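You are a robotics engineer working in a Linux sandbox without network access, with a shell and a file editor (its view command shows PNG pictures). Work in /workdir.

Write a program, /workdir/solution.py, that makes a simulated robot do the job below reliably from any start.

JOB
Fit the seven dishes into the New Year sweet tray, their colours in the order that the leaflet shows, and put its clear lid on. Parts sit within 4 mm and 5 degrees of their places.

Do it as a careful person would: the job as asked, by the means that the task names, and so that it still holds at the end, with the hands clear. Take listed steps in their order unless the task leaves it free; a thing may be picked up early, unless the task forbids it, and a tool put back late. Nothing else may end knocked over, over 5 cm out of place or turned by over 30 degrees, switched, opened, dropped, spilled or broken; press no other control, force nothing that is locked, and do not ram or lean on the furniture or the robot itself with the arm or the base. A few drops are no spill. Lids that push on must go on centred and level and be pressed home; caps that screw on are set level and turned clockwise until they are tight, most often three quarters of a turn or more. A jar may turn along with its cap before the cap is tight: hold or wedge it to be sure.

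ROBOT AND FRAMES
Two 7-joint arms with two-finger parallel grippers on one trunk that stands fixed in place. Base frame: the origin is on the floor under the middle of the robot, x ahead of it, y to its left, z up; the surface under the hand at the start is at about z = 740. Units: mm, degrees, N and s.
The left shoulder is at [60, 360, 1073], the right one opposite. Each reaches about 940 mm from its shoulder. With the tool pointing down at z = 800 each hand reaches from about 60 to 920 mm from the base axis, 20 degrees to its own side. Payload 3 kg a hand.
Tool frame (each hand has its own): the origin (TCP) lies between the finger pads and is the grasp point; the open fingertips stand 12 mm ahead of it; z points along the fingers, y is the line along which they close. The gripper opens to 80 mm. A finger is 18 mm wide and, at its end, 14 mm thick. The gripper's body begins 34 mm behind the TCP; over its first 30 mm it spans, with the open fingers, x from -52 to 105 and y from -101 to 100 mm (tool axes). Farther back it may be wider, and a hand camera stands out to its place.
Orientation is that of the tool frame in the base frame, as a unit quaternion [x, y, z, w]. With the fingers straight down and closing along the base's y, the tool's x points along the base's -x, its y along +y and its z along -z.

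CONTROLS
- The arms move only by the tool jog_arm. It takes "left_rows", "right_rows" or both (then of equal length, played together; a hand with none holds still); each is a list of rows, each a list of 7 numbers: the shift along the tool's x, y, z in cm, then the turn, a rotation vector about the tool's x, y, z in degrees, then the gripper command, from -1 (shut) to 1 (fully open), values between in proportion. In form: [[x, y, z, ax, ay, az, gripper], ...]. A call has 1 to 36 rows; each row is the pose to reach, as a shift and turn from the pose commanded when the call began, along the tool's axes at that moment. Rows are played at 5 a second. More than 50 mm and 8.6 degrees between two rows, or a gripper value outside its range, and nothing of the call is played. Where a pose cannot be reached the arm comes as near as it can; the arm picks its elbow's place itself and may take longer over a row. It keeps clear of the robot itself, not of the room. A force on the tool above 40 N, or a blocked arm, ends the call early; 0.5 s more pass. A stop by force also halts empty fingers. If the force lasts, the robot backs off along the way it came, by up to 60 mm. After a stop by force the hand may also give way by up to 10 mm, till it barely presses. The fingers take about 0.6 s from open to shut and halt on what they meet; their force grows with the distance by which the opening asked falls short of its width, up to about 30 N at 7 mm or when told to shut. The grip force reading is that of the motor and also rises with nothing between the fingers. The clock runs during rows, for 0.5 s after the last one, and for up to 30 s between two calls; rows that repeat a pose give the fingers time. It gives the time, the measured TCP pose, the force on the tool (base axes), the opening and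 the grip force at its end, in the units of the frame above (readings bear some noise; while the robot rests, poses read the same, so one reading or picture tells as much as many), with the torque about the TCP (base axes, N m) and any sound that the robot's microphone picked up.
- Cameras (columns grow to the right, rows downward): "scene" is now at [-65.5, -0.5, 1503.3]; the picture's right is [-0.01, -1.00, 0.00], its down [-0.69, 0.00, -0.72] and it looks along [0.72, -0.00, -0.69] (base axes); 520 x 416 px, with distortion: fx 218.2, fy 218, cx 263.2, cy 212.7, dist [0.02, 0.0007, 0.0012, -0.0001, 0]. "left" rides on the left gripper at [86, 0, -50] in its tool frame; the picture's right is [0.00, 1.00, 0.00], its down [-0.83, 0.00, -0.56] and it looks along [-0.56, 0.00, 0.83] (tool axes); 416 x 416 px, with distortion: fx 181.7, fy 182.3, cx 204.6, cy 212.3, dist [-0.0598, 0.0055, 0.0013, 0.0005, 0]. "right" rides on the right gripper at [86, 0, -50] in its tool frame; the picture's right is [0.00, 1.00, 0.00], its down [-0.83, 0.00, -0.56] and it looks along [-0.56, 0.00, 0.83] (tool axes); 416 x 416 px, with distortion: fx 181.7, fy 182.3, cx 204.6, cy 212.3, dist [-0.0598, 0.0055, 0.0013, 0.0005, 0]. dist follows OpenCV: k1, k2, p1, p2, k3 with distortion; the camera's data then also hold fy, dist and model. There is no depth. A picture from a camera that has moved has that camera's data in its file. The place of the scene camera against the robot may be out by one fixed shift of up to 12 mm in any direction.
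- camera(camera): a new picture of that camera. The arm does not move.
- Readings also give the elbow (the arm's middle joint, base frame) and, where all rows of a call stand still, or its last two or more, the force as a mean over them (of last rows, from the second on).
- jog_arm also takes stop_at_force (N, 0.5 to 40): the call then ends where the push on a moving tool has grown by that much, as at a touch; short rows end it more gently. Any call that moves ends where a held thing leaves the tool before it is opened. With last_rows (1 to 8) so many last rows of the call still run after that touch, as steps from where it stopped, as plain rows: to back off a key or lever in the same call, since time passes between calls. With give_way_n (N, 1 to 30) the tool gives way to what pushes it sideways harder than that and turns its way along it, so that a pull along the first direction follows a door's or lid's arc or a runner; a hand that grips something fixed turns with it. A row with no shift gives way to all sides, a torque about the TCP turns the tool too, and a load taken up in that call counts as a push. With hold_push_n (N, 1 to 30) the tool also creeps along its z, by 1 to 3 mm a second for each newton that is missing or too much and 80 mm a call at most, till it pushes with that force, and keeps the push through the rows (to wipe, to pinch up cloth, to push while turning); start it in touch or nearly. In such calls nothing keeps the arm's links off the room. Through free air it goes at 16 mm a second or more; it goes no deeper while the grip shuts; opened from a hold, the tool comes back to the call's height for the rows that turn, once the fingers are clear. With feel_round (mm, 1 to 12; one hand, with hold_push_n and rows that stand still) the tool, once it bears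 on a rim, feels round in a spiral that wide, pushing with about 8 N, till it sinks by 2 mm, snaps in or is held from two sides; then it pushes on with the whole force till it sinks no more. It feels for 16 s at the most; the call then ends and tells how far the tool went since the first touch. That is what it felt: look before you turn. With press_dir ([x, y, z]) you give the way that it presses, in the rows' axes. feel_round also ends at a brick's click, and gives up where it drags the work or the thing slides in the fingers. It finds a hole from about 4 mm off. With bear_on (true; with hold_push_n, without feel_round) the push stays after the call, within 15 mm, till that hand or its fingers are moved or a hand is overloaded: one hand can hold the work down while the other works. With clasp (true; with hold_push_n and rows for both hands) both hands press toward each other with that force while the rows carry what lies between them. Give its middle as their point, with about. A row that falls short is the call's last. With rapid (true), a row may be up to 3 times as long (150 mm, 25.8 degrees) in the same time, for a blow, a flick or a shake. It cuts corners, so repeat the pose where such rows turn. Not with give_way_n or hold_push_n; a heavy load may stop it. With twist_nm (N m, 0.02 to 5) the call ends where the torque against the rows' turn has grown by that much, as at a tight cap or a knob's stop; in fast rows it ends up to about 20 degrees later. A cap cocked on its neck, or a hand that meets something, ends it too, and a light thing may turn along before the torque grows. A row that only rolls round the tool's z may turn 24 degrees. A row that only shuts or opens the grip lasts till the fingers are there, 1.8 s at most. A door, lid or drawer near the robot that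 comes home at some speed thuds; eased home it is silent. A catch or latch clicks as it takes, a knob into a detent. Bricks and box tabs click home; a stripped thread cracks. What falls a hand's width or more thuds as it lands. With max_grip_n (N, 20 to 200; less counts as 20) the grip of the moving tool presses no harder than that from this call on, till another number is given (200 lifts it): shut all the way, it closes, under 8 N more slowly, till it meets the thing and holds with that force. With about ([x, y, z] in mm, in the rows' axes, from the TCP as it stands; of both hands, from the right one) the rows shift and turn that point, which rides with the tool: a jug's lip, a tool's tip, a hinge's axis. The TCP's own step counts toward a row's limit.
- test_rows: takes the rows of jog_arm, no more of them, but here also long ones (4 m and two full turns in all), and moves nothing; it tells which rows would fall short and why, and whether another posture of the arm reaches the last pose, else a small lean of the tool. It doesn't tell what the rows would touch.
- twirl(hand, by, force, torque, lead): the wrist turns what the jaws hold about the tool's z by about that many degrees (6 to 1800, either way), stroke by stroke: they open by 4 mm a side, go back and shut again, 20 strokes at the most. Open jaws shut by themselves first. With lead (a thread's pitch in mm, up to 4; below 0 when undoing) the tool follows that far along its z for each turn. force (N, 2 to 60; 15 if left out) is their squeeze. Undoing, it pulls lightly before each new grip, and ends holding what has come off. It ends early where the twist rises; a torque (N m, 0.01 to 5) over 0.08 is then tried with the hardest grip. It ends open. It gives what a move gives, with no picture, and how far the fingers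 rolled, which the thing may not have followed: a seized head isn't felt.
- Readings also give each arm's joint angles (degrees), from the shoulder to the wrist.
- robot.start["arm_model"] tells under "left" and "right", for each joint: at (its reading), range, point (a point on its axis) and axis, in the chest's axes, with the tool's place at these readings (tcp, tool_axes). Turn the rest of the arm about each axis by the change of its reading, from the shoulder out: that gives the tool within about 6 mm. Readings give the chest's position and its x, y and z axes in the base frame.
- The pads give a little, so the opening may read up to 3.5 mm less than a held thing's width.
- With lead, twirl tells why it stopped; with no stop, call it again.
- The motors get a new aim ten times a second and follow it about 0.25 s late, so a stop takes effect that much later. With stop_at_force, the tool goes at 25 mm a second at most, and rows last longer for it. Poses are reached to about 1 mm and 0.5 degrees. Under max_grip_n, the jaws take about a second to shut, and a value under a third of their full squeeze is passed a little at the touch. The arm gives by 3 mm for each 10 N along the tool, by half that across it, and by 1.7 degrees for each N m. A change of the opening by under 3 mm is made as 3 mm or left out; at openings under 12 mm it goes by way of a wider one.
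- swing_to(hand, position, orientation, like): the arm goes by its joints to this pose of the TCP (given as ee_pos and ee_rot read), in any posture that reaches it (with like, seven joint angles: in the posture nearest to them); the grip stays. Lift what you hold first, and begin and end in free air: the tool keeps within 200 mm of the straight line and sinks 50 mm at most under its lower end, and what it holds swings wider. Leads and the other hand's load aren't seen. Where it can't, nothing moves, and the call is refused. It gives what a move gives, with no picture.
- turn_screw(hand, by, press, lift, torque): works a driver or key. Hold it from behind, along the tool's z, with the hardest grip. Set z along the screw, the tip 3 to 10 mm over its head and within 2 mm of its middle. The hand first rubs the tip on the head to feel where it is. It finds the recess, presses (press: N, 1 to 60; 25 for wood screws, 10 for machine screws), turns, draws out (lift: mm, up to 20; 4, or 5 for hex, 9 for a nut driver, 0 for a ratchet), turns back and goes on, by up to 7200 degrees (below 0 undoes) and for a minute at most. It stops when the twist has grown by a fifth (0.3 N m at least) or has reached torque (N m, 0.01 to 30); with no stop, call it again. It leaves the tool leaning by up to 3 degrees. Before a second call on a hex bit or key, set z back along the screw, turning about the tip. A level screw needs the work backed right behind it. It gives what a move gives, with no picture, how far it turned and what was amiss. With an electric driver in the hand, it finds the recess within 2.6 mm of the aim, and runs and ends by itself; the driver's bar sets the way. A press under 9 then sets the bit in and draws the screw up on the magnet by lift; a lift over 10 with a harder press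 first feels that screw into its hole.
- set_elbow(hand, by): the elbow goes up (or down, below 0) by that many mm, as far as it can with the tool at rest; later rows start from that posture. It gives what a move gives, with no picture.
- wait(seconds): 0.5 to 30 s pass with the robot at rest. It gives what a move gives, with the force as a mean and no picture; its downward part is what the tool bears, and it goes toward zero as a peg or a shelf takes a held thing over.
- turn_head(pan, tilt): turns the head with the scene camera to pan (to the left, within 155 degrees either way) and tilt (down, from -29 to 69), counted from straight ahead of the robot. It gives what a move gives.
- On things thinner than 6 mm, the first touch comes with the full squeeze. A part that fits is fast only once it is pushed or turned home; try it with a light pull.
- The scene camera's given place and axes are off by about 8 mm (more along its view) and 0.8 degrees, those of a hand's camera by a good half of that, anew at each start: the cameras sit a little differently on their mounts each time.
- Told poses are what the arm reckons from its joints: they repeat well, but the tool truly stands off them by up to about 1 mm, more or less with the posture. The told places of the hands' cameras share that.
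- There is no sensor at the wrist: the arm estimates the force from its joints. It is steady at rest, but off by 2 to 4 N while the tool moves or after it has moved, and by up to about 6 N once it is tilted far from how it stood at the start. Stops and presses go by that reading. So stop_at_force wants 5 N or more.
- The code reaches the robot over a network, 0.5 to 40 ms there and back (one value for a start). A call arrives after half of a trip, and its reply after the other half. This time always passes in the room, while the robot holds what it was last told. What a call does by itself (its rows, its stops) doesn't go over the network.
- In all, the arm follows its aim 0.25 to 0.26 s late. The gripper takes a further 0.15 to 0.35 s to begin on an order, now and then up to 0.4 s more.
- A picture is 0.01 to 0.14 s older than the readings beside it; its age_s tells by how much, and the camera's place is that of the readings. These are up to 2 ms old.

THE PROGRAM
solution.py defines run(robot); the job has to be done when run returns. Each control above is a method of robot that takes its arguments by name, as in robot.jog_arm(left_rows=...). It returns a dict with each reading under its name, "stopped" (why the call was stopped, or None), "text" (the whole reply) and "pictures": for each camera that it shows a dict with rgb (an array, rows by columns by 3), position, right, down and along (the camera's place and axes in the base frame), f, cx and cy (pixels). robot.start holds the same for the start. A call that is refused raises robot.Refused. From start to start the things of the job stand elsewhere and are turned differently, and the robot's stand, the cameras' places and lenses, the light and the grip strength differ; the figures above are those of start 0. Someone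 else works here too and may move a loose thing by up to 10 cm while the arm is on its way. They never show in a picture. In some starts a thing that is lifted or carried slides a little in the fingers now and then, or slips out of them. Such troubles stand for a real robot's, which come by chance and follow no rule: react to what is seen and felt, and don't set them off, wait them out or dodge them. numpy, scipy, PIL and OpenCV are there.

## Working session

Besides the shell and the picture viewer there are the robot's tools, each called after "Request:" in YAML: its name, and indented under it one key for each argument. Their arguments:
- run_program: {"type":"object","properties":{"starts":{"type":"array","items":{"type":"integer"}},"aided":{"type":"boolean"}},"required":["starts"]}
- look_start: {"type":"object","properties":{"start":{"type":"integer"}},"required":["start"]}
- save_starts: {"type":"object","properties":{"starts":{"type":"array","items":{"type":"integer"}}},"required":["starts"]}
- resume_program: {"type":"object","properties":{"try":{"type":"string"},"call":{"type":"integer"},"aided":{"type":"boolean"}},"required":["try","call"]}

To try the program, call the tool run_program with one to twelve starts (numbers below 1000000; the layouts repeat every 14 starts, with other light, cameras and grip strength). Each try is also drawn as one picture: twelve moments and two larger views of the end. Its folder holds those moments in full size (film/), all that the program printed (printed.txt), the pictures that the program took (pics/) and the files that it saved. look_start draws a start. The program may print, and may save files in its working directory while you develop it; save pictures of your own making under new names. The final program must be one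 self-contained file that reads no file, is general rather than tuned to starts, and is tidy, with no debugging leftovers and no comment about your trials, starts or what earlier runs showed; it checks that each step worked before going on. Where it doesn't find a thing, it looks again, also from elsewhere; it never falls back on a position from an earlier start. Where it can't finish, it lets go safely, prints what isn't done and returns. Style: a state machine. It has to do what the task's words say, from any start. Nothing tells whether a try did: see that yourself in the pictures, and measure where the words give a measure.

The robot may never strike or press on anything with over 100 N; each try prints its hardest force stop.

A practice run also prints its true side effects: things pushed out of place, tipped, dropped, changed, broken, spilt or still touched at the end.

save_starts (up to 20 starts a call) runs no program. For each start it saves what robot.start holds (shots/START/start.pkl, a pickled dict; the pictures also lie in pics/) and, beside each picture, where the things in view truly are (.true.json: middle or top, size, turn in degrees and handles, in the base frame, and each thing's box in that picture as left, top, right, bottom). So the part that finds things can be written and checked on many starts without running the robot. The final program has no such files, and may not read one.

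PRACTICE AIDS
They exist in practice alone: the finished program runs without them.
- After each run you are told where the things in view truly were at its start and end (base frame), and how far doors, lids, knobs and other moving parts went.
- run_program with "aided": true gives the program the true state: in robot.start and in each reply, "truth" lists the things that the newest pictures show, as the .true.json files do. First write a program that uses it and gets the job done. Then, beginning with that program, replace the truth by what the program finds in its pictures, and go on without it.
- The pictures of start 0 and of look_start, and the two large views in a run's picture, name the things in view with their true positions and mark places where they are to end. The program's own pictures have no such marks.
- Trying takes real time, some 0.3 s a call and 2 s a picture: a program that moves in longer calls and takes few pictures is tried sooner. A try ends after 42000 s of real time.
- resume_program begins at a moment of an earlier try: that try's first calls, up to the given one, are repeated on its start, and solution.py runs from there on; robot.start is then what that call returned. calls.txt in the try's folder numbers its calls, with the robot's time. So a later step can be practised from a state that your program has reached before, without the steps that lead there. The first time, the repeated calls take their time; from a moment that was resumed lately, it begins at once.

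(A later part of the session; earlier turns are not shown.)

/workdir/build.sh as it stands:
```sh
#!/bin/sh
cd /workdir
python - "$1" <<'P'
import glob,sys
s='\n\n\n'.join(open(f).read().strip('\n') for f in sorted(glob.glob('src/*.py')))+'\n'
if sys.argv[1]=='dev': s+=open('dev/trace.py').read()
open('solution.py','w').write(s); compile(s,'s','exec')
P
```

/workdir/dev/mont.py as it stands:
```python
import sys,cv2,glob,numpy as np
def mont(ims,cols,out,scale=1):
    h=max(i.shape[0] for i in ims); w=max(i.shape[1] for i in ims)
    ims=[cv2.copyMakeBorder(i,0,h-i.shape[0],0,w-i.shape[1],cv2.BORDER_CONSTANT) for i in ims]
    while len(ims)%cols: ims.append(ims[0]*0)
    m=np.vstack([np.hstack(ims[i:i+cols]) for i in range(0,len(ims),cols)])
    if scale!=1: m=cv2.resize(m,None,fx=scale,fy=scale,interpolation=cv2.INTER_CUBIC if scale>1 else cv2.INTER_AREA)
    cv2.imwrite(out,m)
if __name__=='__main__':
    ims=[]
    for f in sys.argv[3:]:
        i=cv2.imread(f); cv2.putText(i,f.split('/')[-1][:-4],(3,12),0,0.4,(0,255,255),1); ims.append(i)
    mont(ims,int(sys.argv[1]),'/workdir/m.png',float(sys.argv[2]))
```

```bash
cd /workdir && cat src/3_planning.py src/4_scene.py
```

```text
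# ------------------------------------------------------------------ what an arm can do
SHOULDERS = {"left": np.array([60.0, 360.0, 1073.0]), "right": np.array([60.0, -360.0, 1073.0])}
MIDDLE_ROLL = {"left": 125.0, "right": -125.0}
ARM_LENGTH, WRIST_BEHIND, WRIST_ASIDE = 719.3, 207.0, 88.0
LEAST_REACH, MOST_ROLL, ROW_TURN = 8.0, 160.0, 7.0
EASY_STRAIN, REGRIP_COST = 1.0, 1.5
CAMERA_IN_TOOL = np.array([86.0, 0.0, -50.0])
LOOK_HEIGHT, CARRY_HEIGHT = 70.0, 50.0      # of the hand over its grip, of a load over the table


def tool_pose(position, yaw, tilt):
    """Fingers down and tilted toward yaw. The camera is on that side, and rises with the tilt."""
    return level(*position, yaw) @ screw([0, 0, 0, 0, -tilt, 0]) @ screw([0, 0, 0, 180, 0, 0])


def viewing_pose(point, distance, yaw, tilt):
    """The pose of a tool whose camera has the point that far before it."""
    turned = tool_pose(np.zeros(3), yaw, tilt)
    seen = CAMERA_IN_TOOL + distance * np.array([-0.35, 0.0, 0.937])
    return level(*(point - placed(turned, seen))) @ turned


def spare_reach(side, tools):
    """How much farther the arm could stretch at these poses."""
    fingers = tools[..., :3, 2]
    wrist = tools[..., :3, 3] - WRIST_BEHIND * fingers - SHOULDERS[side]
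    along = (wrist * fingers).sum(-1)
    across = np.sqrt(np.maximum((wrist * wrist).sum(-1) - along ** 2, 0.0))
    return ARM_LENGTH - np.hypot(across - WRIST_ASIDE, along)


def wrist_roll(side, tools):
    """How far the wrist is rolled from the middle of its range at these poses."""
    return wrap(yaw_of(tools) - bearing(tools[..., :3, 3] - SHOULDERS[side]) - MIDDLE_ROLL[side])


def blend(side, start, end, shares):
    """Poses at these shares of the straight way, turning the way that the wrist allows."""
    ends, shares = np.array([start, end]), np.asarray(shares, float)[:, None]
    yaws = bearing(ends[:, :3, 3] - SHOULDERS[side]) + MIDDLE_ROLL[side] + wrist_roll(side, ends)
    leans = Rotation.from_euler("z", -yaws[:, None], degrees=True) * Rotation.from_matrix(ends[:, :3, :3])
    poses = np.tile(np.eye(4), (len(shares), 1, 1))
    poses[:, :3, 3] = start[:3, 3] + shares * (end[:3, 3] - start[:3, 3])
    poses[:, :3, :3] = (Rotation.from_euler("z", yaws[0] + shares * (yaws[1] - yaws[0]), degrees=True)
                        * Slerp([0, 1], leans)(shares[:, 0])).as_matrix()
    return poses


def stretch(side, start, end, step):
    """Poses after start up to end, no more than a step and a small turn apart."""
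    angle = 8 * turn_between(start, blend(side, start, end, [1 / 8])[0])
    count = int(max(np.linalg.norm(end[:3, 3] - start[:3, 3]) / step, angle / ROW_TURN)) + 1
    return blend(side, start, end, np.arange(1, count + 1) / count)


def gripper_points(opening):
    """Points on the leading faces of the fingers, the gripper's body and the wrist."""
    fingers = [(x, side * (opening / 2 + y), z) for x in (-9, 0, 9) for side in (-1, 1)
               for y, z in ((0, 12), (7, 12), (14, 12), (27, -22))]
    body = [(x, y, -34) for x in (-52, -26, 0, 35, 70, 105) for y in range(-100, 101, 20)]
    return np.vstack([fingers, body, circle(70, -110, 8), circle(120, -WRIST_BEHIND, 8)])


class Obstacles:
    """A map of how high things stand on the table."""
    CELL, CORNER, MARGIN = 2.0, np.array([200.0, -900.0]), 3.0

    def __init__(self, solids):
        self.heights = np.full((600, 900), TABLE, np.float32)
        for solid in sorted(solids, key=lambda each: each[:, 2].max()):
            cells = np.int32(np.round((convex_hull(solid) - self.CORNER) / self.CELL))
            cv2.fillConvexPoly(self.heights, cells[:, ::-1], float(solid[:, 2].max()))
        size = 2 * int(round(self.MARGIN / self.CELL)) + 1
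        self.heights = cv2.dilate(self.heights, cv2.getStructuringElement(cv2.MORPH_ELLIPSE, (size, size)))

    def under(self, points):
        cells = np.round((points[..., :2] - self.CORNER) / self.CELL).astype(int)
        cells = np.clip(cells, 0, np.array(self.heights.shape) - 1)
        return self.heights[cells[..., 0], cells[..., 1]]

    def clearance(self, poses, points):
        """For each pose, how far the lowest of its points stays over what is below it."""
        spread = placed(poses, points)
        return (spread[..., 2] - self.under(spread)).min(-1)


def penalty(spare):
    """Near 0 where there is much to spare, infinite where something is lacking."""
    return np.where(spare >= 0, np.exp(-abs(spare)), np.inf)


def arm_strain(side, tools):
    """How awkward these poses are for the arm."""
    return (penalty((spare_reach(side, tools) - LEAST_REACH) / 12.0)
            + penalty((MOST_ROLL - abs(wrist_roll(side, tools))) / 15.0))


def crowding(tools, obstacles, opening):
    """How near the gripper comes to other things at these poses."""
    return penalty((obstacles.clearance(tools, gripper_points(opening)) - 2.0) / 4.0)


def strain(side, tools, obstacles, opening):
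    costs = arm_strain(side, tools)
    reached = np.isfinite(costs)
    costs[reached] += crowding(tools[reached], obstacles, opening)
    return costs


def ways(side, start, end, obstacles, points, step):
    """Yields ways through free air for a tool with these points, the straighter ones first.

    Each way has one bend, and does its turning before, at or after that bend.
    """
    first, last = start[:3, 3], end[:3, 3]
    offsets = sorted(itertools.product(range(-150, 151, 50), repeat=2), key=lambda each: np.hypot(*each))
    bends = [(first + last) / 2 + [x, y, 0.0] for x, y in offsets]
    before, halfway, after = blend(side, start, end, (0.0, 0.5, 1.0))
    turnings = ([halfway], [before], [after], [before, after])
    reach = min(LEAST_REACH, *spare_reach(side, np.array([start, end]))) - 3.0
    roll = max(MOST_ROLL, *abs(wrist_roll(side, np.array([start, end])))) + 3.0
    for rise, bend, turning in itertools.product((0.0, 30.0), bends[:1] + [first, last] + bends[1:], turnings):
        stops = [level(*(bend - turned[:3, 3])) @ turned for turned in turning]
        stops = [raised(stop, rise) for stop in [start] + stops + [end]] if rise else stops
        poses = np.vstack([stretch(side, *pair, step) for pair in itertools.pairwise([start] + stops + [end])])
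        if (spare_reach(side, poses).min() > reach and abs(wrist_roll(side, poses)).max() < roll
                and obstacles.clearance(poses, points).min() > 4.0):
            yield poses


# ------------------------------------------------------------------ grips
@dataclass(eq=False)
class Handling:
    """The ways to hold a part."""
    grips: np.ndarray       # poses of the tool in the part's frame
    costs: np.ndarray
    opening: float          # of the fingers before and after the grip
    widths: tuple           # the least and the most that the fingers read with the part between them


def wall(shape, index, distance=None):
    """A point on one of a dish's walls, by default its middle, and the wall's direction."""
    start, end = shape.corners[index], shape.corners[(index + 1) % len(shape.corners)]
    point = (start + end) / 2 if distance is None else start + unit(end - start) * distance
    return point, bearing(end - start)


def pinches(walls, lowest, tilts):
    """Grips on upright walls with the fingertips no lower than that, and their costs.

    The fingers may tilt along a wall: that adds to the reach and lets the camera look down.
    """
    grips, costs = [], []
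    for (point, direction), flip, tilt in itertools.product(walls, (0, 180), tilts):
        tips = np.r_[point, lowest + 9.0 * np.sin(np.radians(tilt))]
        grips.append(tool_pose(tips, direction + flip, tilt) @ level(z=-12.0))
        costs.append(((tilt - 17.0) / 25.0) ** 2)
    return np.array(grips), np.array(costs)


def dish_handling(walls):
    tilts = (0, 10, 15, 20, 25, 30)
    grips, costs = pinches(walls, SWEETS_HEIGHT + 1.5, tilts)
    return Handling(grips, costs, 20.0, (1.2, 5.0))


HANDLING = {
    SECTOR: dish_handling([wall(SECTOR, 0, 17), wall(SECTOR, 0, 27), wall(SECTOR, 2), wall(SECTOR, 3),
                           wall(SECTOR, 5, 26), wall(SECTOR, 5, 36), wall(SECTOR, 6)]),
    HEXAGON: dish_handling([wall(HEXAGON, index) for index in range(6)]),
    TRAY: Handling(*pinches([(heading(angle)[:2] * TRAY_WALL_MIDDLE, angle + 90.0)
                             for angle in np.arange(0.0, 360.0, 60.0)], TRAY_FLOOR + 4.0, (0, 10)),
                   24.0, (3.0, 9.0)),
    LID: Handling(*pinches([((0.0, 0.0), angle) for angle in np.arange(0.0, 180.0, 15.0)],
                           LID_PLATE + 2.5, (5, 10, 15, 20, 25)), 44.0, (15.0, 25.0)),
}


# ------------------------------------------------------------------ transfers
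@dataclass
class Transfer:
    """One move of a part by one hand."""
    side: str
    grip: np.ndarray
    goal: np.ndarray
    final: bool             # False if the part is only set down to be gripped anew
    cost: float


def grip_strains(poses, handling, obstacles):
    """For each hand, the strain of each grip on a part at each of these poses."""
    tools = poses[:, None] @ handling.grips
    return {side: strain(side, tools, obstacles, handling.opening) for side in SHOULDERS}


def cheapest(costs, handling, goals, final):
    """The best transfer, from each hand's costs for each goal and grip."""
    side = min(costs, key=lambda each: costs[each].min())
    goal, grip = np.unravel_index(costs[side].argmin(), costs[side].shape)
    return Transfer(side, handling.grips[grip], goals[goal], final, costs[side][goal, grip])


def onward_costs(spots, goals, handling, obstacles):
    """For a part set down at each of these spots, the cost of taking it on to one of the goals."""
    taking, setting = (grip_strains(poses, handling, obstacles) for poses in (spots, goals))
    costs = [(taking[side] + setting[side].min(0) + handling.costs).min(1) for side in SHOULDERS]
    return np.min(costs, 0) + np.linalg.norm(spots[:, :2, 3] - goals[0, :2, 3], axis=1) / 500.0


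def plan_transfer(pose, goals, handling, obstacles, spots, failed):
    """The best way to one of the goals, or to a free spot from where another grip gets there."""
    doubts = sum(np.linalg.norm(handling.grips[:, :3, 3] - grip[:3, 3], axis=1) < 15.0 for grip in failed)
    taking = {side: costs + handling.costs + 0.7 * doubts
              for side, costs in grip_strains(pose[None], handling, obstacles).items()}
    turning = abs(wrap(yaw_of(goals) - yaw_of(pose)))[:, None] / 500.0
    best = cheapest({side: taking[side] + costs + turning
                     for side, costs in grip_strains(goals, handling, obstacles).items()},
                    handling, goals, True)
    if best.cost > REGRIP_COST and len(spots):
        onward = onward_costs(spots, goals, handling, obstacles)[:, None] + REGRIP_COST
        staged = cheapest({side: taking[side] + costs + onward
                           for side, costs in grip_strains(spots, handling, obstacles).items()},
                          handling, spots, False)
        best = min(best, staged, key=lambda transfer: transfer.cost)
    return best if np.isfinite(best.cost) else None
# ------------------------------------------------------------------ the things on the table
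@dataclass(eq=False)
class Part:
    name: str
    shape: object
    pose: np.ndarray
    seat: np.ndarray = None         # its place in the tray's frame
    colour: np.ndarray = None
    seated: bool = False
    tries: int = 0
    failed_grips: tuple = ()

    def solids(self, pose=None):
        return [placed(self.pose if pose is None else pose, solid) for solid in self.shape.solids]

    def turned_nearest(self, pose, yaw):
        """Of the poses that look the same as this one, the one nearest to that yaw."""
        turn = yaw - yaw_of(pose)
        return pose @ level(yaw=turn - wrap(turn, self.shape.period))


SLOT_NAMES = ("right", "far right", "far left", "left", "near left", "near right")


def leaflet_solids(leaflet):
    """The leaflet with its stand, as a flight of steps."""
    steps = np.linspace(0.0, LEAFLET_LENGTH, 20)
    half = LEAFLET_WIDTH / 2 + 10.0
    return [placed(leaflet, np.array([(x, y, z) for x in (-half, half) for y in (front - 12.0, 200.0)]))
            for _, front, z in placed(SHEET, steps[:, None] * [0, 1, 0])]


def best_of(fits):
    return max(filter(None, fits), key=lambda fit: fit.support * fit.match.share_in_view, default=None)


class Survey:
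    """Gathers pictures until they show all the things of the job."""

    def __init__(self):
        self.pictures, self.sightings, self.trays, self.knobs, self.leaflets = [], [], [], [], []

    def add(self, picture):
        self.pictures.append(picture)
        self.sightings += find_dishes(picture)
        self.trays.append(find_tray(picture))
        self.knobs += find_knobs(picture)
        self.leaflets.append(find_leaflet(picture))

    def scene(self):
        """The scene, or None and the name of what is missing."""
        tray, leaflet = best_of(self.trays), best_of(self.leaflets)
        if tray is None or leaflet is None:
            return None, "the tray" if tray is None else "the leaflet"

        def free(pose, radius):
            return (apart(pose, tray.pose) > TRAY_RADIUS + radius
                    and (inverse(leaflet.pose) @ pose)[1, 3] < 30.0)

        found = distinct([each for each in self.sightings if free(each.pose, 20.0)])
        hexagons = [each for each in found if each.shape is HEXAGON]
        sectors = [each for each in found if each.shape is SECTOR]
        colours = leaflet_colours(self.pictures[[fit is leaflet for fit in self.leaflets].index(True)],
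                                  leaflet.pose)
        if any(colour is None for colour in colours):
            return None, "the leaflet's view from above"
        if not hexagons or len(sectors) < 6:
            return None, "a dish"
        gaps = np.array([[colour_gap(colour, each.colour) - 20.0 * each.quality for each in sectors]
                         for colour in colours])
        slots, chosen = linear_sum_assignment(gaps)
        if gaps[slots, chosen].max() > 15.0:
            return None, "a dish of the leaflet's colours"
        dishes = [Part("the middle dish", HEXAGON, hexagons[0].pose, level(z=TRAY_FLOOR), hexagons[0].colour)]
        dishes += [Part(f"the {SLOT_NAMES[slot]} dish", SECTOR, sectors[index].pose,
                        level(yaw=60.0 * slot) @ level(SLOT_RADIUS, 0.0, TRAY_FLOOR), sectors[index].colour)
                   for slot, index in zip(slots, chosen)]
        knob = best_of(fit for fit in self.knobs if free(fit.pose, LID_RADIUS - 20.0)
                       and all(apart(fit.pose, dish.pose) > LID_RADIUS for dish in dishes))
        if knob is None:
            return None, "the lid"
        return Scene(tray.pose, dishes, knob.pose, leaflet.pose), None


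class Scene:
    """Where the things were last seen."""

    def __init__(self, tray, dishes, lid, leaflet):
        self.tray = Part("the tray", TRAY, tray)
        self.tray.pose = flattened(self.tray.turned_nearest(tray, yaw_of(leaflet)), TABLE)
        self.dishes, self.leaflet = dishes, leaflet
        self.lid = Part("the lid", LID, flattened(lid, TABLE), level(z=LID_SEAT))
        for dish in dishes:
            dish.pose = flattened(dish.pose, TABLE)
        self.tray_start = self.tray.pose
        self.known_table = convex_hull(np.vstack(self.solids()))

    def solids(self, without=()):
        return [solid for part in (self.tray, self.lid, *self.dishes) if part not in without
                for solid in part.solids()]

    def obstacles(self, *without):
        return Obstacles(self.solids(without) + leaflet_solids(self.leaflet))

    def seated_dishes(self):
        return [dish for dish in self.dishes if dish.seated]

    def places(self, part):
        """The poses in which the part sits in its place."""
        seat = self.tray.pose @ part.seat
        return np.array([seat @ level(yaw=yaw) for yaw in np.arange(0.0, 360.0, part.shape.period)])

    def in_place(self, part, pose):
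        seat = self.tray.pose @ part.seat
        turn = 0.0 if part is self.lid else wrap(yaw_of(pose) - yaw_of(seat), part.shape.period)
        return (apart(pose, seat) < 3.2 and abs(pose[2, 3] - seat[2, 3]) < 3.0
                and abs(turn) < 4.0 and tilt_of(pose) < 4.0)

    def free_spots(self, part):
        """Poses in which the part can be set down on the table with room about it."""
        radius = np.linalg.norm(part.shape.solids[0][:, :2], axis=1).max()
        spots = np.array([level(x, y, TABLE) for x in range(500, 900, 25) for y in range(-450, 451, 25)])
        spots = spots[depth_inside(self.known_table, spots[:, :3, 3]) > 0.8 * radius]
        disc = np.vstack([circle(share * (radius + 10.0), 1.0, 24) for share in (0.1, 0.4, 0.7, 1.0)])
        spots = spots[self.obstacles(part).clearance(spots, disc) > 0]
        turns = np.array([level(yaw=yaw) for yaw in np.arange(0.0, part.shape.period, 30.0)])
        return (spots[:, None] @ turns).reshape(-1, 4, 4)

    def move_tray(self, pose):
        for dish in self.seated_dishes():
            dish.pose = pose @ inverse(self.tray.pose) @ dish.pose
        self.tray.pose = pose

    # -------------------------------------------------------------- seeing things again
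    def fit_tray(self, picture, guess, covered):
        """Fits the tray together with the dishes that sit in it."""
        seats = [(dish, inverse(self.tray.pose) @ dish.pose) for dish in self.seated_dishes()]
        hidden = picture.cover([solid for dish, seat in seats for solid in dish.solids(guess @ seat)])

        def outline(eye):
            rows = tray_outline(eye)
            rows = rows[picture.shows(picture.project(placed(guess, rows[:, :3])), hidden)]
            return np.vstack([rows] + [moved_outline(dish.shape.outline, seat)(eye) for dish, seat in seats])

        return fit_outline(picture, outline, guess, (6, 6, 1.5, 0.1, 0.1, 4), covered)

    def see_tray(self, picture, covered=None):
        """Finds the tray again, and tells whether the picture shows it."""
        fit = self.fit_tray(picture, self.tray.pose, covered)
        if fit.support < 0.75:
            found = find_tray(picture, covered)
            guesses = [found.pose] if found else []
            for sighting in find_dishes(picture, covered, TRAY_FLOOR) if self.seated_dishes() else []:
                guesses += [sighting.pose @ inverse(dish.seat) for dish in self.seated_dishes()
                            if dish.shape is sighting.shape and colour_gap(dish.colour, sighting.colour) < 15]
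            guesses = [flattened(self.tray.turned_nearest(guess, yaw_of(self.tray.pose)), TABLE)
                       for guess in guesses]
            fit = max([fit] + [self.fit_tray(picture, guess, covered) for guess in guesses],
                      key=lambda each: each.support)
        if fit.support < 0.5 or fit.match.share_in_view < 0.2:
            return False
        self.move_tray(flattened(fit.pose, TABLE))
        return True

    def whose(self, shape, pose, colour):
        """The dish that is meant by such a sighting, or None."""
        def gap(dish):
            return colour_gap(dish.colour, colour) + min(apart(dish.pose, pose), 50.0) / 5.0

        if colour is None or saturation(colour) < 0.08:
            return None
        dish = min((dish for dish in self.dishes if dish.shape is shape), key=gap)
        return dish if gap(dish) < 30.0 else None

    def see_dish(self, dish, picture):
        """Finds a dish wherever it lies, and notes the other loose ones that stand in view."""
        def best_fit(guesses):
            fits = [fit_loose(picture, dish.shape, guess) for guess in guesses]
            return best_of(fit for fit in fits if fit.match.share_in_view > 0.5 and fit.support > 0.6
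                           and dish.solids(fit.pose)[0][:, 2].min() > TABLE - 8.0
                           and dish is self.whose(dish.shape, fit.pose, dish.shape.colour(picture, fit.pose)))

        guesses = [dish.pose]
        for sighting in find_dishes(picture)[::-1]:
            owner = self.whose(sighting.shape, sighting.pose, sighting.colour)
            if owner is dish:
                guesses.append(sighting.pose)
            elif owner and not owner.seated and sighting.quality > 0.6:
                owner.pose = flattened(owner.turned_nearest(sighting.pose, yaw_of(owner.pose)), TABLE)
        fit = best_fit(guesses)
        if fit is None or fit.support < 0.85:
            fit = best_of([fit, best_fit(aslant_guesses(picture, dish.shape, dish.colour))])
        if fit is None:
            return False
        dish.pose = dish.turned_nearest(fit.pose, yaw_of(dish.pose))
        if tilt_of(dish.pose) < 5.0 and dish.pose[2, 3] < TABLE + 5.0:
            dish.pose = flattened(dish.pose @ level(z=RIM_HEIGHT), TABLE)
        return True

    def see_lid(self, picture):
        """Finds the lid by its knob."""
        fit = fit_outline(picture, knob_outline, self.lid.pose, (4, 4, 0.5, 0.1, 0.1, 0.1))
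        if fit.support < 0.75:
            fit = best_of(fit for fit in find_knobs(picture) if fit.support > 0.75
                          and apart(fit.pose, self.tray.pose) > 2 * LID_RADIUS - 20)
        if fit is None:
            return False
        self.lid.pose = level(*fit.pose[:3, 3], yaw_of(self.lid.pose))
        return True

    def locate(self, part, picture):
        """Finds a part again and notes whether it sits in its place; False if it isn't in view."""
        if part is self.tray:
            return self.see_tray(picture)
        part.seated = False
        if not (self.see_lid(picture) if part is self.lid else self.see_dish(part, picture)):
            return False
        if apart(part.pose, self.tray.pose) < TRAY_RADIUS + 50.0:
            seen = self.see_tray(picture, None if part is self.lid else picture.cover(part.solids()))
            part.seated = seen and self.in_place(part, part.pose)
        return True

    def carrying_way(self, side, part, grip, start, end, step):
        """A way for a hand that holds the part, over bare table where it can in case of a slip."""
        obstacles = self.obstacles(part)
        load = part.shape.solids[0]
        points = np.vstack([gripper_points(0.0), placed(inverse(grip), np.vstack([load, load * [0.5, 0.5, 1.0]]))])
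        around = np.vstack([load + 10.0 * unit(load * [1.0, 1.0, 0.0]), load / 2])

        def risk(way):
            poses = way @ inverse(grip)
            over_things = (obstacles.under(placed(poses, around)) > TABLE).any(1)
            near_edge = depth_inside(self.known_table, poses[:, :3, 3]) < 25.0
            return (1.0 + 5.0 * over_things + 10.0 * near_edge).sum()

        return min(itertools.islice(ways(side, start, end, obstacles, points, step), 150), key=risk, default=None)

    # -------------------------------------------------------------- bringing the tray within reach
    def filling_strain(self, trays):
        """For each of these poses of the tray, the strain of the most awkward dish yet to go in."""
        solids = self.tray.solids() + [solid for dish in self.seated_dishes() for solid in dish.solids()]
        worst = np.zeros(len(trays))
        for dish in self.dishes:
            if not dish.seated:
                handling = HANDLING[dish.shape]
                tools = dish.seat @ handling.grips
                costs = handling.costs + crowding(self.tray.pose @ tools, Obstacles(solids), handling.opening)
                worst = np.maximum(worst, np.min([(arm_strain(side, trays[:, None] @ tools) + costs).min(1)
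                                                  for side in SHOULDERS], 0))
                solids += dish.solids(self.tray.pose @ dish.seat)
        return worst

    def plan_draw(self):
        """A short slide of the tray that brings its far compartments within reach, if they aren't."""
        now = self.filling_strain(self.tray.pose[None])[0]
        if now < EASY_STRAIN:
            return None
        x, y, _ = self.tray_start[:3, 3]
        goals = np.array([level(x + dx, y + dy, TABLE, yaw_of(self.tray_start) + turn)
                          for dx, dy in itertools.product(range(-40, 41, 10), repeat=2)
                          for turn in range(-20, 21, 5) if np.hypot(dx, dy) < 43])
        around = self.obstacles(self.tray, *self.seated_dishes())
        ways = np.array([[level(*place) for place in np.linspace(self.tray.pose[:3, 3], goal[:3, 3], 5)[1:]]
                         for goal in goals])
        goals = goals[around.clearance(ways, circle(TRAY_RADIUS + 4.0, 1.0, 90)).min(1) > 0]
        if not len(goals):
            return None
        handling, obstacles = HANDLING[TRAY], self.obstacles(self.tray)
        taking = grip_strains(self.tray.pose[None], handling, obstacles)
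        filling = self.filling_strain(goals)
        turning = abs(wrap(yaw_of(goals) - yaw_of(self.tray.pose))) / 50.0
        later = np.where(filling < now - 0.2, 4.0 * filling + turning, np.inf)[:, None]
        best = cheapest({side: taking[side] + costs + later + handling.costs
                         for side, costs in grip_strains(goals, handling, around).items()},
                        handling, goals, False)
        return best if np.isfinite(best.cost) else None
```

```bash
cd /workdir && cat src/5_hand.py src/6_job.py dev/trace.py
```

```text
# ------------------------------------------------------------------ the hands
FULLY_OPEN = 80.0
ROWS_A_CALL = 20
TOUCH_FORCE = 6.0
TRAVEL_STEP, CARRY_STEP, NEARING_STEP, TOUCH_STEP = 40.0, 25.0, 4.0, 1.0     # mm a row


class Hand:
    """One arm with its gripper and its camera."""

    def __init__(self, robot, side):
        self.robot, self.side = robot, side
        self.mount, self.calibrated = np.zeros(6), False
        self.asked = FULLY_OPEN
        self._read(robot.start)

    def _read(self, reply):
        self.pose = level(*reply[f"{self.side}_ee_pos"])
        self.pose[:3, :3] = Rotation.from_quat(reply[f"{self.side}_ee_rot"]).as_matrix()
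        self.opening = reply[f"{self.side}_width"]

    def _jog(self, poses, **options):
        steps = inverse(self.pose) @ poses
        turns = Rotation.from_matrix(steps[:, :3, :3]).as_rotvec(degrees=True)
        command = np.full(len(steps), 2.0 * self.asked / FULLY_OPEN - 1.0)
        rows = np.column_stack([steps[:, :3, 3] / 10.0, turns, command]).tolist()
        reply = self.robot.jog_arm(**{f"{self.side}_rows": rows}, **options)
        self._read(reply)
        return not reply["stopped"]

    def at(self, pose, distance=5.0, turn=1.5):
        return (np.linalg.norm(self.pose[:3, 3] - pose[:3, 3]) < distance
                and turn_between(self.pose, pose) < turn)

    def follow(self, poses, **options):
        """Goes through these poses, and tells whether the tool came to the last without a stop."""
        for first in range(0, len(poses), ROWS_A_CALL):
            piece = poses[first:first + ROWS_A_CALL]
            if not self._jog(np.vstack([piece, piece[-1:]]), **options) or not self.at(piece[-1]):
                return False
        return True

    def move(self, pose, step, **options):
        return self.follow(stretch(self.side, self.pose, pose, step), **options)

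    def feel_to(self, pose, step):
        """Goes straight to the pose, but stops at a touch."""
        return self.move(pose, step, stop_at_force=TOUCH_FORCE)

    def press_down(self, force):
        down = self.pose[:3, :3].T @ -UP
        self._jog(np.array([self.pose] * 15), hold_push_n=force, press_dir=down.tolist())

    def set_fingers(self, opening):
        self.asked = opening
        self._jog(np.array([self.pose] * 4))

    def picture(self):
        data = self.robot.camera(camera=self.side)["pictures"][self.side]
        return Picture(data, self.pose, self.opening, self.mount)
# ------------------------------------------------------------------ the job
RESTING = {"left": tool_pose((480.0, 450.0, 1020.0), 180.0, 0.0),
           "right": tool_pose((480.0, -450.0, 1020.0), 180.0, 0.0)}
VIEWPOINTS = [(side, tool_pose((x, y, z), 180.0 + yaw, tilt)) for side, x, y, z, yaw, tilt in (
    ("left", 700, 300, 980, 0, 10), ("left", 760, 180, 980, 0, 0),
    ("right", 700, -300, 980, 0, 10), ("right", 740, -80, 980, 0, 10), ("right", 780, -80, 980, 0, -20),
    ("right", 780, -360, 930, 0, 0), ("right", 620, -150, 930, 0, 10), ("right", 780, -220, 950, 20, -20),
    ("left", 620, 120, 930, 0, 10), ("left", 790, 280, 930, 0, -10), ("left", 770, 90, 960, 0, -20),
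    ("left", 640, 380, 950, -90, 10), ("right", 640, -400, 950, 90, 10))]
FIRST_VIEWS = 5
CALIBRATION_VIEWS = ((210.0, 50.0, 10.0), (170.0, 135.0, 20.0), (150.0, -45.0, 10.0), (140.0, -125.0, 10.0))
SAFE_HEIGHT = TABLE + 100.0
MOST_TRIES, MOST_LOOKS = 12, 5
PRESS_FORCE = 25.0


class Failure(Exception):
    """The job can't go on."""


class Job:
    """The state machine. Each state is a method that returns the next state, or None at the end."""

    def __init__(self, robot):
        self.hands = {side: Hand(robot, side) for side in SHOULDERS}
        self.hand = self.scene = self.part = self.transfer = None
        self.holding = False
        self.looks = 0

    def run(self):
        state = self.survey
        while state is not None:
            try:
                state = state()
            except self.troubles as trouble:
                print(f"Stopped: {trouble}.")
                state = self.give_up if state != self.give_up else None

    # -------------------------------------------------------------- moving about
    def obstacles(self, *without):
        return self.scene.obstacles(*without) if self.scene else Obstacles([])

    def use(self, side):
        """Makes this the working hand, once the other one is out of the way."""
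        if self.hand is not self.hands[side]:
            self.hand = self.hands["left" if side == "right" else "right"]
            self.rest()
            self.hand = self.hands[side]

    def rest(self):
        if not self.travel(RESTING[self.hand.side]):
            raise Failure(f"the {self.hand.side} hand can't get out of the way")

    def travel(self, pose, opening=None):
        """Takes the empty hand to a pose in free air, and tells whether it got there."""
        hand = self.hand
        for _ in range(2):
            if hand.pose[2, 3] < SAFE_HEIGHT - 5.0:
                hand.move(raised(hand.pose, SAFE_HEIGHT - hand.pose[2, 3]), CARRY_STEP)
            hand.asked = opening or hand.asked
            way = next(ways(hand.side, hand.pose, pose, self.obstacles(), gripper_points(hand.asked),
                            TRAVEL_STEP), None)
            if way is not None and hand.follow(way):
                return True
        return False

    def view(self, point, distance):
        """A picture of a point on the table from above, by the hand that gets there best, or None."""
        poses = np.array([viewing_pose(point, distance, yaw, tilt)
                          for yaw in range(0, 360, 20) for tilt in (0, 10, 20, 30)])
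        costs = {side: strain(side, poses, self.obstacles(), FULLY_OPEN) + 0.3 * (side != self.hand.side)
                 for side in SHOULDERS}
        side = min(costs, key=lambda each: costs[each].min())
        if np.isinf(costs[side].min()):
            return None
        self.use(side)
        return self.hand.picture() if self.travel(poses[costs[side].argmin()], FULLY_OPEN) else None

    # -------------------------------------------------------------- states: getting to know the scene
    def survey(self):
        survey, missing = Survey(), "anything"
        for count, (side, pose) in enumerate(VIEWPOINTS, 1):
            self.use(side)
            if self.travel(pose, FULLY_OPEN):
                survey.add(self.hand.picture())
            if count >= FIRST_VIEWS:
                self.scene, missing = survey.scene()
                if self.scene:
                    return self.choose
        raise Failure(f"can't find {missing}")

    def calibrate(self):
        """Finds how the working hand's camera sits on its mount, from views all round a dish."""
        hand, shoulder = self.hand, SHOULDERS[self.hand.side]
        loose = [dish for dish in self.scene.dishes if not dish.seated]
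        for dish in sorted(loose, key=lambda each: np.linalg.norm(each.pose[:3, 3] - shoulder))[:4]:
            middle = dish.pose[:3, 3] + UP * DISH_HEIGHT
            facing = bearing(middle - shoulder) + MIDDLE_ROLL[hand.side]
            calibration = Calibration(dish.shape, dish.pose, hand.mount)
            for distance, roll, tilt in CALIBRATION_VIEWS:
                pose = viewing_pose(middle, distance, facing + roll * np.sign(-MIDDLE_ROLL[hand.side]), tilt)
                if self.travel(raised(pose, max(0.0, SAFE_HEIGHT - pose[2, 3])), FULLY_OPEN):
                    calibration.add(hand.picture())
            if calibration.agrees():
                hand.mount, hand.calibrated = calibration.mount, True
                return self.choose
        raise Failure(f"can't calibrate the {hand.side} camera")

    def search(self):
        """Looks for the part from above where it was last seen, and then all over the table."""
        self.hand.set_fingers(FULLY_OPEN)
        for distance in (200.0, 270.0):
            picture = self.view(self.part.pose[:3, 3] + UP * DISH_HEIGHT, distance)
            if picture and self.scene.locate(self.part, picture):
                return self.choose
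        for side, pose in sorted(VIEWPOINTS, key=lambda each: each[0] != self.hand.side):
            self.use(side)
            if self.travel(pose, FULLY_OPEN) and self.scene.locate(self.part, self.hand.picture()):
                return self.choose
        raise Failure(f"can't find {self.part.name}")

    # -------------------------------------------------------------- states: taking a part
    def choose(self):
        """Plans the next move, in the order of the leaflet's steps."""
        scene = self.scene
        waiting = [part for part in scene.dishes + [scene.lid] if not part.seated]
        if not waiting:
            return self.finish
        self.part, self.transfer = scene.tray, scene.plan_draw()
        if self.transfer is None:
            self.part = part = waiting[0]
            self.transfer = plan_transfer(part.pose, scene.places(part), HANDLING[part.shape],
                                          scene.obstacles(part), scene.free_spots(part), part.failed_grips)
        if self.transfer is None:
            raise Failure(f"no grip takes {self.part.name} to its place")
        self.part.tries += 1
        if self.part.tries > MOST_TRIES:
            raise Failure(f"too many tries with {self.part.name}")
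        self.use(self.transfer.side)
        return self.approach if self.hand.calibrated else self.calibrate

    def approach(self):
        """Looks at the part from just above the grip."""
        part, handling, expected = self.part, HANDLING[self.part.shape], self.part.pose
        if not self.travel(raised(expected @ self.transfer.grip, LOOK_HEIGHT), handling.opening):
            return self.choose
        if not self.scene.locate(part, self.hand.picture()):
            return self.search
        tool = (part.pose @ self.transfer.grip)[None]
        possible = np.isfinite(strain(self.hand.side, tool, self.scene.obstacles(part), handling.opening)[0])
        unmoved = apart(part.pose, expected) < 12.0 and turn_between(part.pose, expected) < 8.0
        return self.grip if possible and unmoved and not part.seated else self.choose

    def grip(self):
        """Sinks the open fingers over the wall or the knob, and shuts them."""
        hand, part, grip = self.hand, self.part, self.transfer.grip
        hand.move(part.pose @ raised(grip, 30.0), CARRY_STEP)
        hand.feel_to(part.pose @ grip, NEARING_STEP)
        if hand.at(part.pose @ grip, 3.0):
            hand.set_fingers(0.0)
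            self.holding = self.still_held()
        if not self.holding:
            part.failed_grips += (grip,)
            return self.let_go
        return self.draw if part is self.scene.tray else self.lift

    def still_held(self):
        least, most = HANDLING[self.part.shape].widths
        return least < self.hand.opening < most

    def follow_load(self):
        """Notes where the hand has taken the part."""
        pose = self.hand.pose @ inverse(self.transfer.grip)
        if self.part is self.scene.tray:
            self.scene.move_tray(flattened(pose, TABLE))
        else:
            self.part.pose = pose

    def draw(self):
        """Slides the tray over the table."""
        self.hand.move(self.transfer.goal @ self.transfer.grip, NEARING_STEP / 2, stop_at_force=20.0)
        self.follow_load()
        return self.let_go

    def lift(self):
        lowest = self.part.solids()[0][:, 2].min()
        self.hand.move(raised(self.hand.pose, max(20.0, TABLE + CARRY_HEIGHT - lowest)), 12.0)
        self.looks = 0
        return self.carry

    # -------------------------------------------------------------- states: putting it in its place
    def carry(self):
        """Takes the part to just above its goal."""
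        hand, part, transfer = self.hand, self.part, self.transfer
        if self.still_held():
            above = flattened(transfer.goal, TABLE + CARRY_HEIGHT) @ transfer.grip
            way = self.scene.carrying_way(hand.side, part, transfer.grip, hand.pose, above, CARRY_STEP)
            if way is not None:
                hand.follow(way)
        self.follow_load()
        if not self.still_held():
            return self.let_go
        return self.align

    def align(self):
        """Sees in one picture how the part hangs in the fingers and where the tray stands."""
        hand, part, transfer = self.hand, self.part, self.transfer
        self.looks += 1
        if self.looks > MOST_LOOKS:
            return self.put_aside
        picture = hand.picture()
        held = fit_held(picture, part.shape, part.pose)
        if held is not None:
            part.pose, transfer.grip = held, inverse(held) @ hand.pose
        else:
            hand.set_fingers(0.0)
            if not self.still_held():
                return self.let_go
        if transfer.final:
            if not self.scene.see_tray(picture, picture.cover(part.solids()) if part is not self.scene.lid else None):
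                return self.put_aside
            places = self.scene.places(part)
            transfer.goal = places[abs(wrap(yaw_of(places) - yaw_of(transfer.goal))).argmin()]
        if np.isinf(arm_strain(hand.side, transfer.goal @ transfer.grip)):
            return self.put_aside
        above = flattened(transfer.goal, TABLE + CARRY_HEIGHT) @ transfer.grip
        return self.lower if hand.at(above, 4.0, 3.0) else self.carry

    def lower(self):
        """Sets the part down by feel, and checks by the height of the touch that it went home."""
        hand, transfer = self.hand, self.transfer
        home = transfer.goal @ transfer.grip
        hand.move(raised(home, hand.pose[2, 3] - home[2, 3]), NEARING_STEP)
        if hand.feel_to(raised(home, 18.0 if transfer.final else 6.0), NEARING_STEP):
            hand.feel_to(raised(home, -2.0), TOUCH_STEP)
        if self.part is self.scene.lid and transfer.final and hand.pose[2, 3] < home[2, 3] + 10.0:
            hand.press_down(PRESS_FORCE)
        self.follow_load()
        if self.still_held() and hand.pose[2, 3] > home[2, 3] + 3.5:
            hand.move(raised(hand.pose, TABLE + CARRY_HEIGHT - self.part.pose[2, 3]), 12.0)
            return self.carry
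        return self.let_go

    def put_aside(self):
        """Takes the part to a free spot on the table, where the hand can grip it anew."""
        hand, part, transfer = self.hand, self.part, self.transfer
        if self.looks > 3 * MOST_LOOKS:
            raise Failure(f"can't set {part.name} down")
        spots = self.scene.free_spots(part)
        costs = (strain(hand.side, spots @ transfer.grip, self.scene.obstacles(part), HANDLING[part.shape].opening)
                 + np.linalg.norm(spots[:, :2, 3] - part.pose[:2, 3], axis=1) / 200.0)
        transfer.goal, transfer.final = spots[costs.argmin()], False
        self.looks = 0
        return self.carry

    def let_go(self):
        hand = self.hand
        hand.set_fingers(HANDLING[self.part.shape].opening)
        self.holding = False
        hand.move(raised(hand.pose, 20.0), NEARING_STEP)
        hand.move(raised(hand.pose, LOOK_HEIGHT - 20.0), CARRY_STEP)
        return self.check

    def check(self):
        """Looks where the part has come to lie."""
        return self.choose if self.scene.locate(self.part, self.hand.picture()) else self.search

    # -------------------------------------------------------------- states: the end
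    def finish(self):
        self.rest()
        print("The seven dishes sit in the tray in the leaflet's order, and the lid is on.")

    def give_up(self):
        """Tells what isn't done, sets down what is held and takes the hand away."""
        waiting = [part.name for part in self.scene.dishes + [self.scene.lid]
                   if not part.seated] if self.scene else ["the seven dishes", "the lid"]
        print(f"Not in place: {', '.join(waiting)}.")
        if self.holding:
            self.hand.feel_to(raised(self.hand.pose, TABLE - self.part.pose[2, 3] - 2.0), 2 * TOUCH_STEP)
            self.let_go()
        self.rest()


def run(robot):
    Job.troubles = (Failure, robot.Refused)
    Job(robot).run()


# ================= development trace (not part of the final program)
import pickle as _pk, time as _tm
_LOG=[]; _TR={}; _J=[None]
np.set_printoptions(suppress=True,linewidth=220,precision=1)
def _f(P): return '(%.1f %.1f %.1f y%.1f t%.1f)'%(*P[:3,3],yaw_of(P),tilt_of(P))
def _truth(P):
    if not _TR: return ''
    n,t=min(_TR.items(),key=lambda kv:np.linalg.norm(np.array(kv[1]['centre'][:2])-P[:2,3])+0.5*abs(kv[1]['foot_top_z'][0]-P[2,3]))
    return ' TRUE %s %s y%s t%s z%s'%(n.split()[-2][:4] if ' ' in n else n,t['centre'][:2],t['yaw'],t['tilt'],t['foot_top_z'][0])
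class _Robot:
    def __init__(s,r): s.r=r; s.start=r.start; s.Refused=r.Refused; s.n=0
    def jog_arm(s,**kw):
        r=s.r.jog_arm(**kw); s.n+=1; side='left' if 'left_rows' in kw else 'right'; s.last=r
        if r['stopped'] or 'stop_at_force' in kw or 'hold_push_n' in kw or 'short' in r['text']:
            print('     #%d jog'%s.n,len(kw[side+'_rows']),r[side+'_ee_pos'],'F',r[side+'_ft_force'],'w',r[side+'_width'],r['stopped'] or '', r['text'][:200].replace('\n',' ') if 'short' in r['text'] else '')
        return r
    def camera(s,**kw):
        r=s.r.camera(**kw); s.n+=1
        for t in r.get('truth',[]) or []: _TR[t['name']]=t
        return r
_pic=Hand.picture
def _picture(s):
    data=s.robot.camera(camera=s.side)['pictures'][s.side]; j=_J[0]
    _LOG.append(dict(n=s.robot.n,state=j.now,side=s.side,data=data,tool=s.pose,opening=s.opening,mount=s.mount,truth=dict(_TR),
        part=j.part and j.part.name,poses=j.scene and {p.name:(p.pose,p.seated,p.seat,p.colour) for p in j.scene.dishes+[j.scene.tray,j.scene.lid]},leaflet=j.scene and j.scene.leaflet))
    return Picture(data,s.pose,s.opening,s.mount)
Hand.picture=_picture
def _wrap(name):
    f=getattr(Job,name)
    def g(s):
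        s.now=name; t0=_tm.process_time(); nxt=f(s); r=s.hands['left'].robot; x=''
        if name=='survey': x='\n'+'\n'.join('   %s %s %s%s'%(p.name,_f(p.pose),'' if p.colour is None else 'h%.0f s%.2f'%(hue(p.colour),saturation(p.colour)),_truth(p.pose)) for p in s.scene.dishes+[s.scene.tray,s.scene.lid])
        elif name=='calibrate': x=str(s.hand.mount.round(2).tolist())
        elif name=='choose' and s.transfer and nxt.__name__!='finish':
            t=s.transfer; x='%s %s %s tilt %.0f m%.0f/%.0f roll %.0f/%.0f cost %.1f goal %s'%(s.part.name,t.side,'final' if t.final else 'STAGE',tilt_of(t.grip),spare_reach(t.side,s.part.pose@t.grip),spare_reach(t.side,t.goal@t.grip),wrist_roll(t.side,s.part.pose@t.grip),wrist_roll(t.side,t.goal@t.grip),t.cost,_f(t.goal))
        elif name in('approach','check','search','align','lower'):
            x=_f(s.part.pose)+(_truth(s.part.pose) if name!='lower' else '')
            if name in('check','align') and s.part.seat is not None and s.transfer.final: x+=' tray'+_f(s.scene.tray.pose)+_truth(s.scene.tray.pose)+' rel'+_f(inverse(s.scene.tray.pose@s.part.seat)@s.part.pose)+(' SEATED' if s.part.seated else '')
        elif name in('grip','carry'): x='w%.1f'%s.hand.opening
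        if name not in('lift','let_go'): print('#%d %s>%s'%(r.n,name,nxt and nxt.__name__),x,'[%.1fs]'%(_tm.process_time()-t0) if _tm.process_time()-t0>3 else '')
        return nxt
    g.__name__=name; setattr(Job,name,g)
for _n in 'survey calibrate search choose approach grip draw lift carry align lower put_aside let_go check finish give_up'.split(): _wrap(_n)
_fh=fit_held
def fit_held(p,shape,guess):
    P=_fh(p,shape,guess)
    if P is None: print('     held: NOT SEEN')
    else:
        D=inverse(p.tool)@P@inverse(guess)@p.tool; print('     held: slip',D[:3,3],Rotation.from_matrix(D[:3,:3]).as_rotvec(degrees=True),'sup %.2f'%fit_outline(p,shape.outline,P,HELD,frame=p.tool).support)
    return P
_ft=Scene.fit_tray
def _fit_tray(s,*a):
    f=_ft(s,*a)
    if f.support<0.8: print('     tray sup %.2f view %.2f n%d'%(f.support,f.match.share_in_view,len(f.match.points)),_f(f.pose))
    return f
Scene.fit_tray=_fit_tray
_init=Job.__init__
def _ini(s,r): _init(s,r); _J[0]=s
Job.__init__=_ini
_run=run
def run(robot):
    try: _run(_Robot(robot))
    finally: _pk.dump(_LOG,open('log.pkl','wb'))
```

```bash
cd /workdir && sed -n 235,305p src/2_vision.py; cat dev/lib.py; ls runs; ./build.sh dev
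```

```text
    pixels: np.ndarray
    normals: np.ndarray
    channels: np.ndarray
    weights: np.ndarray
    share_in_view: float

    def misses(self, picture, pose):
        return ((picture.project(placed(pose, self.points)) - self.pixels) * self.normals).sum(1)


@dataclass
class Fit:
    pose: np.ndarray
    support: float          # the share of the outline in view that lies on edges
    match: Match


def match_edges(picture, outline, pose, reach, covered):
    """Looks across the outline for edges up to `reach` pixels away."""
    rows = outline(placed(inverse(pose), picture.eye))
    points, turn = placed(pose, rows[:, :3]), pose[:3, :3].T
    pixels = picture.project(points)
    along = unit(picture.project(points + rows[:, 3:6] @ turn) - pixels)
    normals = along[:, ::-1] * [1, -1]
    rising = picture.project(points + rows[:, 6:9] @ turn) - pixels
    normals *= np.where((normals * rising).sum(1) < 0, -1, 1)[:, None]
    seen = picture.shows(pixels, covered)
    rows, pixels, along, normals = rows[seen], pixels[seen], along[seen], normals[seen]
    channels = rows[:, 9].astype(int)

    steps = np.arange(-reach - 1, reach + 1.01, 0.5)
    across = pixels[:, None] + normals[:, None] * steps[:, None]
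    profiles = np.zeros(across.shape[:2])
    for channel in np.unique(channels):
        own = channels == channel
        for shift in (-1.2, 0.0, 1.2):
            profiles[own] += picture.sample(
                picture.channels[channel], across[own] + along[own, None] * shift) / 3
    slopes = (profiles[:, 2:] - profiles[:, :-2]) / WEAKEST_EDGE[channels, None]
    before, here, after = slopes[:, :-2], slopes[:, 1:-1], slopes[:, 2:]
    steps = steps[2:-2]
    peaks = (here >= before) & (here > after) & (here > 1.0)
    merit = np.where(peaks, np.sqrt(abs(here)) * np.exp(-(steps / reach) ** 2), 0.0)
    best = np.arange(len(rows)), merit.argmax(1)
    bend = np.minimum(before[best] - 2 * here[best] + after[best], -1e-6)
    offsets = steps[best[1]] + 0.25 * np.clip((before[best] - after[best]) / bend, -1, 1)
    weights = np.where(peaks[best], np.clip(here[best] / 4.0, 0.0, 1.0), 0.0)
    return Match(rows[:, :3], pixels + normals * offsets[:, None], normals, channels, weights,
                 seen.mean())


def fit_outline(picture, outline, guess, freedom, covered=None, frame=None, reaches=(6, 4, 2.5, 2)):
    """Moves a guessed pose until the outline lies on the picture's edges.

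    `freedom` tells how far the pose may be off along and about the axes of `frame`. Blur widens
    thin lines, so each channel also gets an offset of its edges.
    """
    frame = guess if frame is None else frame
    local = inverse(frame) @ guess
    stiffness = 1.0 / np.square(np.r_[freedom, 0.3, 0.3, 0.3])
    values = np.zeros(9)
    for reach in reaches:
        match = match_edges(picture, outline, frame @ screw(values) @ local, reach, covered)
        widening = np.eye(3)[match.channels]

        def misses(trial):
            return match.misses(picture, frame @ screw(trial) @ local) - widening @ trial[6:]

        errors = misses(values)
        slopes = np.column_stack([(misses(values + 0.01 * step) - errors) / 0.01
                                  for step in np.eye(9)[:6]] + [-widening])
import glob,sys,pickle,json,time
sys.path.insert(0,'/workdir/dev')
from mont import mont
for _f in sorted(glob.glob('/workdir/src/*.py')): exec(compile(open(_f).read(),_f,'exec'))
np.set_printoptions(suppress=True,linewidth=200,precision=2)
CAM=np.eye(4); CAM[:3,3]=[86,0,-50]; _a=np.radians(34.11); CAM[:3,:3]=np.array([[0,1,0],[-np.cos(_a),0,-np.sin(_a)],[-np.sin(_a),0,np.cos(_a)]]).T
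def pic(r,side,mount=np.zeros(6),opening=80):
    d=r['pictures'][side]; T=np.eye(4); T[:3,:3]=np.array([d['right'],d['down'],d['along']]).T; T[:3,3]=d['position']
    return Picture(d,T@inverse(CAM),opening,mount)
def draw(p,items,k=2,mask=True,covered=None):
    im=cv2.resize(np.uint8(p.rgb[...,::-1]),None,fx=k,fy=k,interpolation=cv2.INTER_CUBIC)
    if mask:
        m=cv2.resize(np.uint8(p.gripper if covered is None else p.gripper|covered),None,fx=k,fy=k,interpolation=0); cv2.drawContours(im,cv2.findContours(m,cv2.RETR_LIST,1)[0],-1,(255,128,0),1)
    for outline,T in items:
        u=p.project(placed(T,outline(placed(inverse(T),p.eye))[:,:3]))
        for x,y in u:
            x,y=int(round((x+.5)*k-.5)),int(round((y+.5)*k-.5))
            if 0<=x<im.shape[1] and 0<=y<im.shape[0]: im[y,x]=(0,255,0); im[y,x-1]=(0,255,0)
    return im
def load(run): return pickle.load(open(f'/workdir/runs/{run}/log.pkl','rb'))
def P_(e): return Picture(e['data'],e['tool'],e['opening'],e['mount'])
def scene_of(e):
    N=list(e['poses']); D=[Part(n,HEXAGON if i==0 else SECTOR,e['poses'][n][0],e['poses'][n][2],e['poses'][n][3],e['poses'][n][1]) for i,n in enumerate(N[:7])]
    S=Scene(e['poses']['the tray'][0],D,e['poses']['the lid'][0],e['leaflet'])
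    for p in D+[S.tray,S.lid]: p.pose=e['poses'][p.name][0]
    S.part={p.name:p for p in D+[S.tray,S.lid]}.get(e['part'])
    return S
def drawfit(im,p,f,k):
    m=f.match; err=m.misses(p,f.pose); u=p.project(placed(f.pose,m.points))
    for (x,y),w,e in zip(u,m.weights,err):
        cv2.circle(im,(int(round((x+.5)*k-.5)),int(round((y+.5)*k-.5))),1,(0,255,0) if w>0 and abs(e)<.9 else (0,255,255) if w>0 else (255,0,255),-1)
    return im
002_start1
003_start0
004_start0
005_start0
006_start0
010_start29
010_start3
010_start30
010_start37
010_start38
010_start49
010_start52
010_start7
011_start0
012_start0
013_start0
014_start0
015_start0
015_start1
015_start14
015_start28
015_start5
015_start8
```

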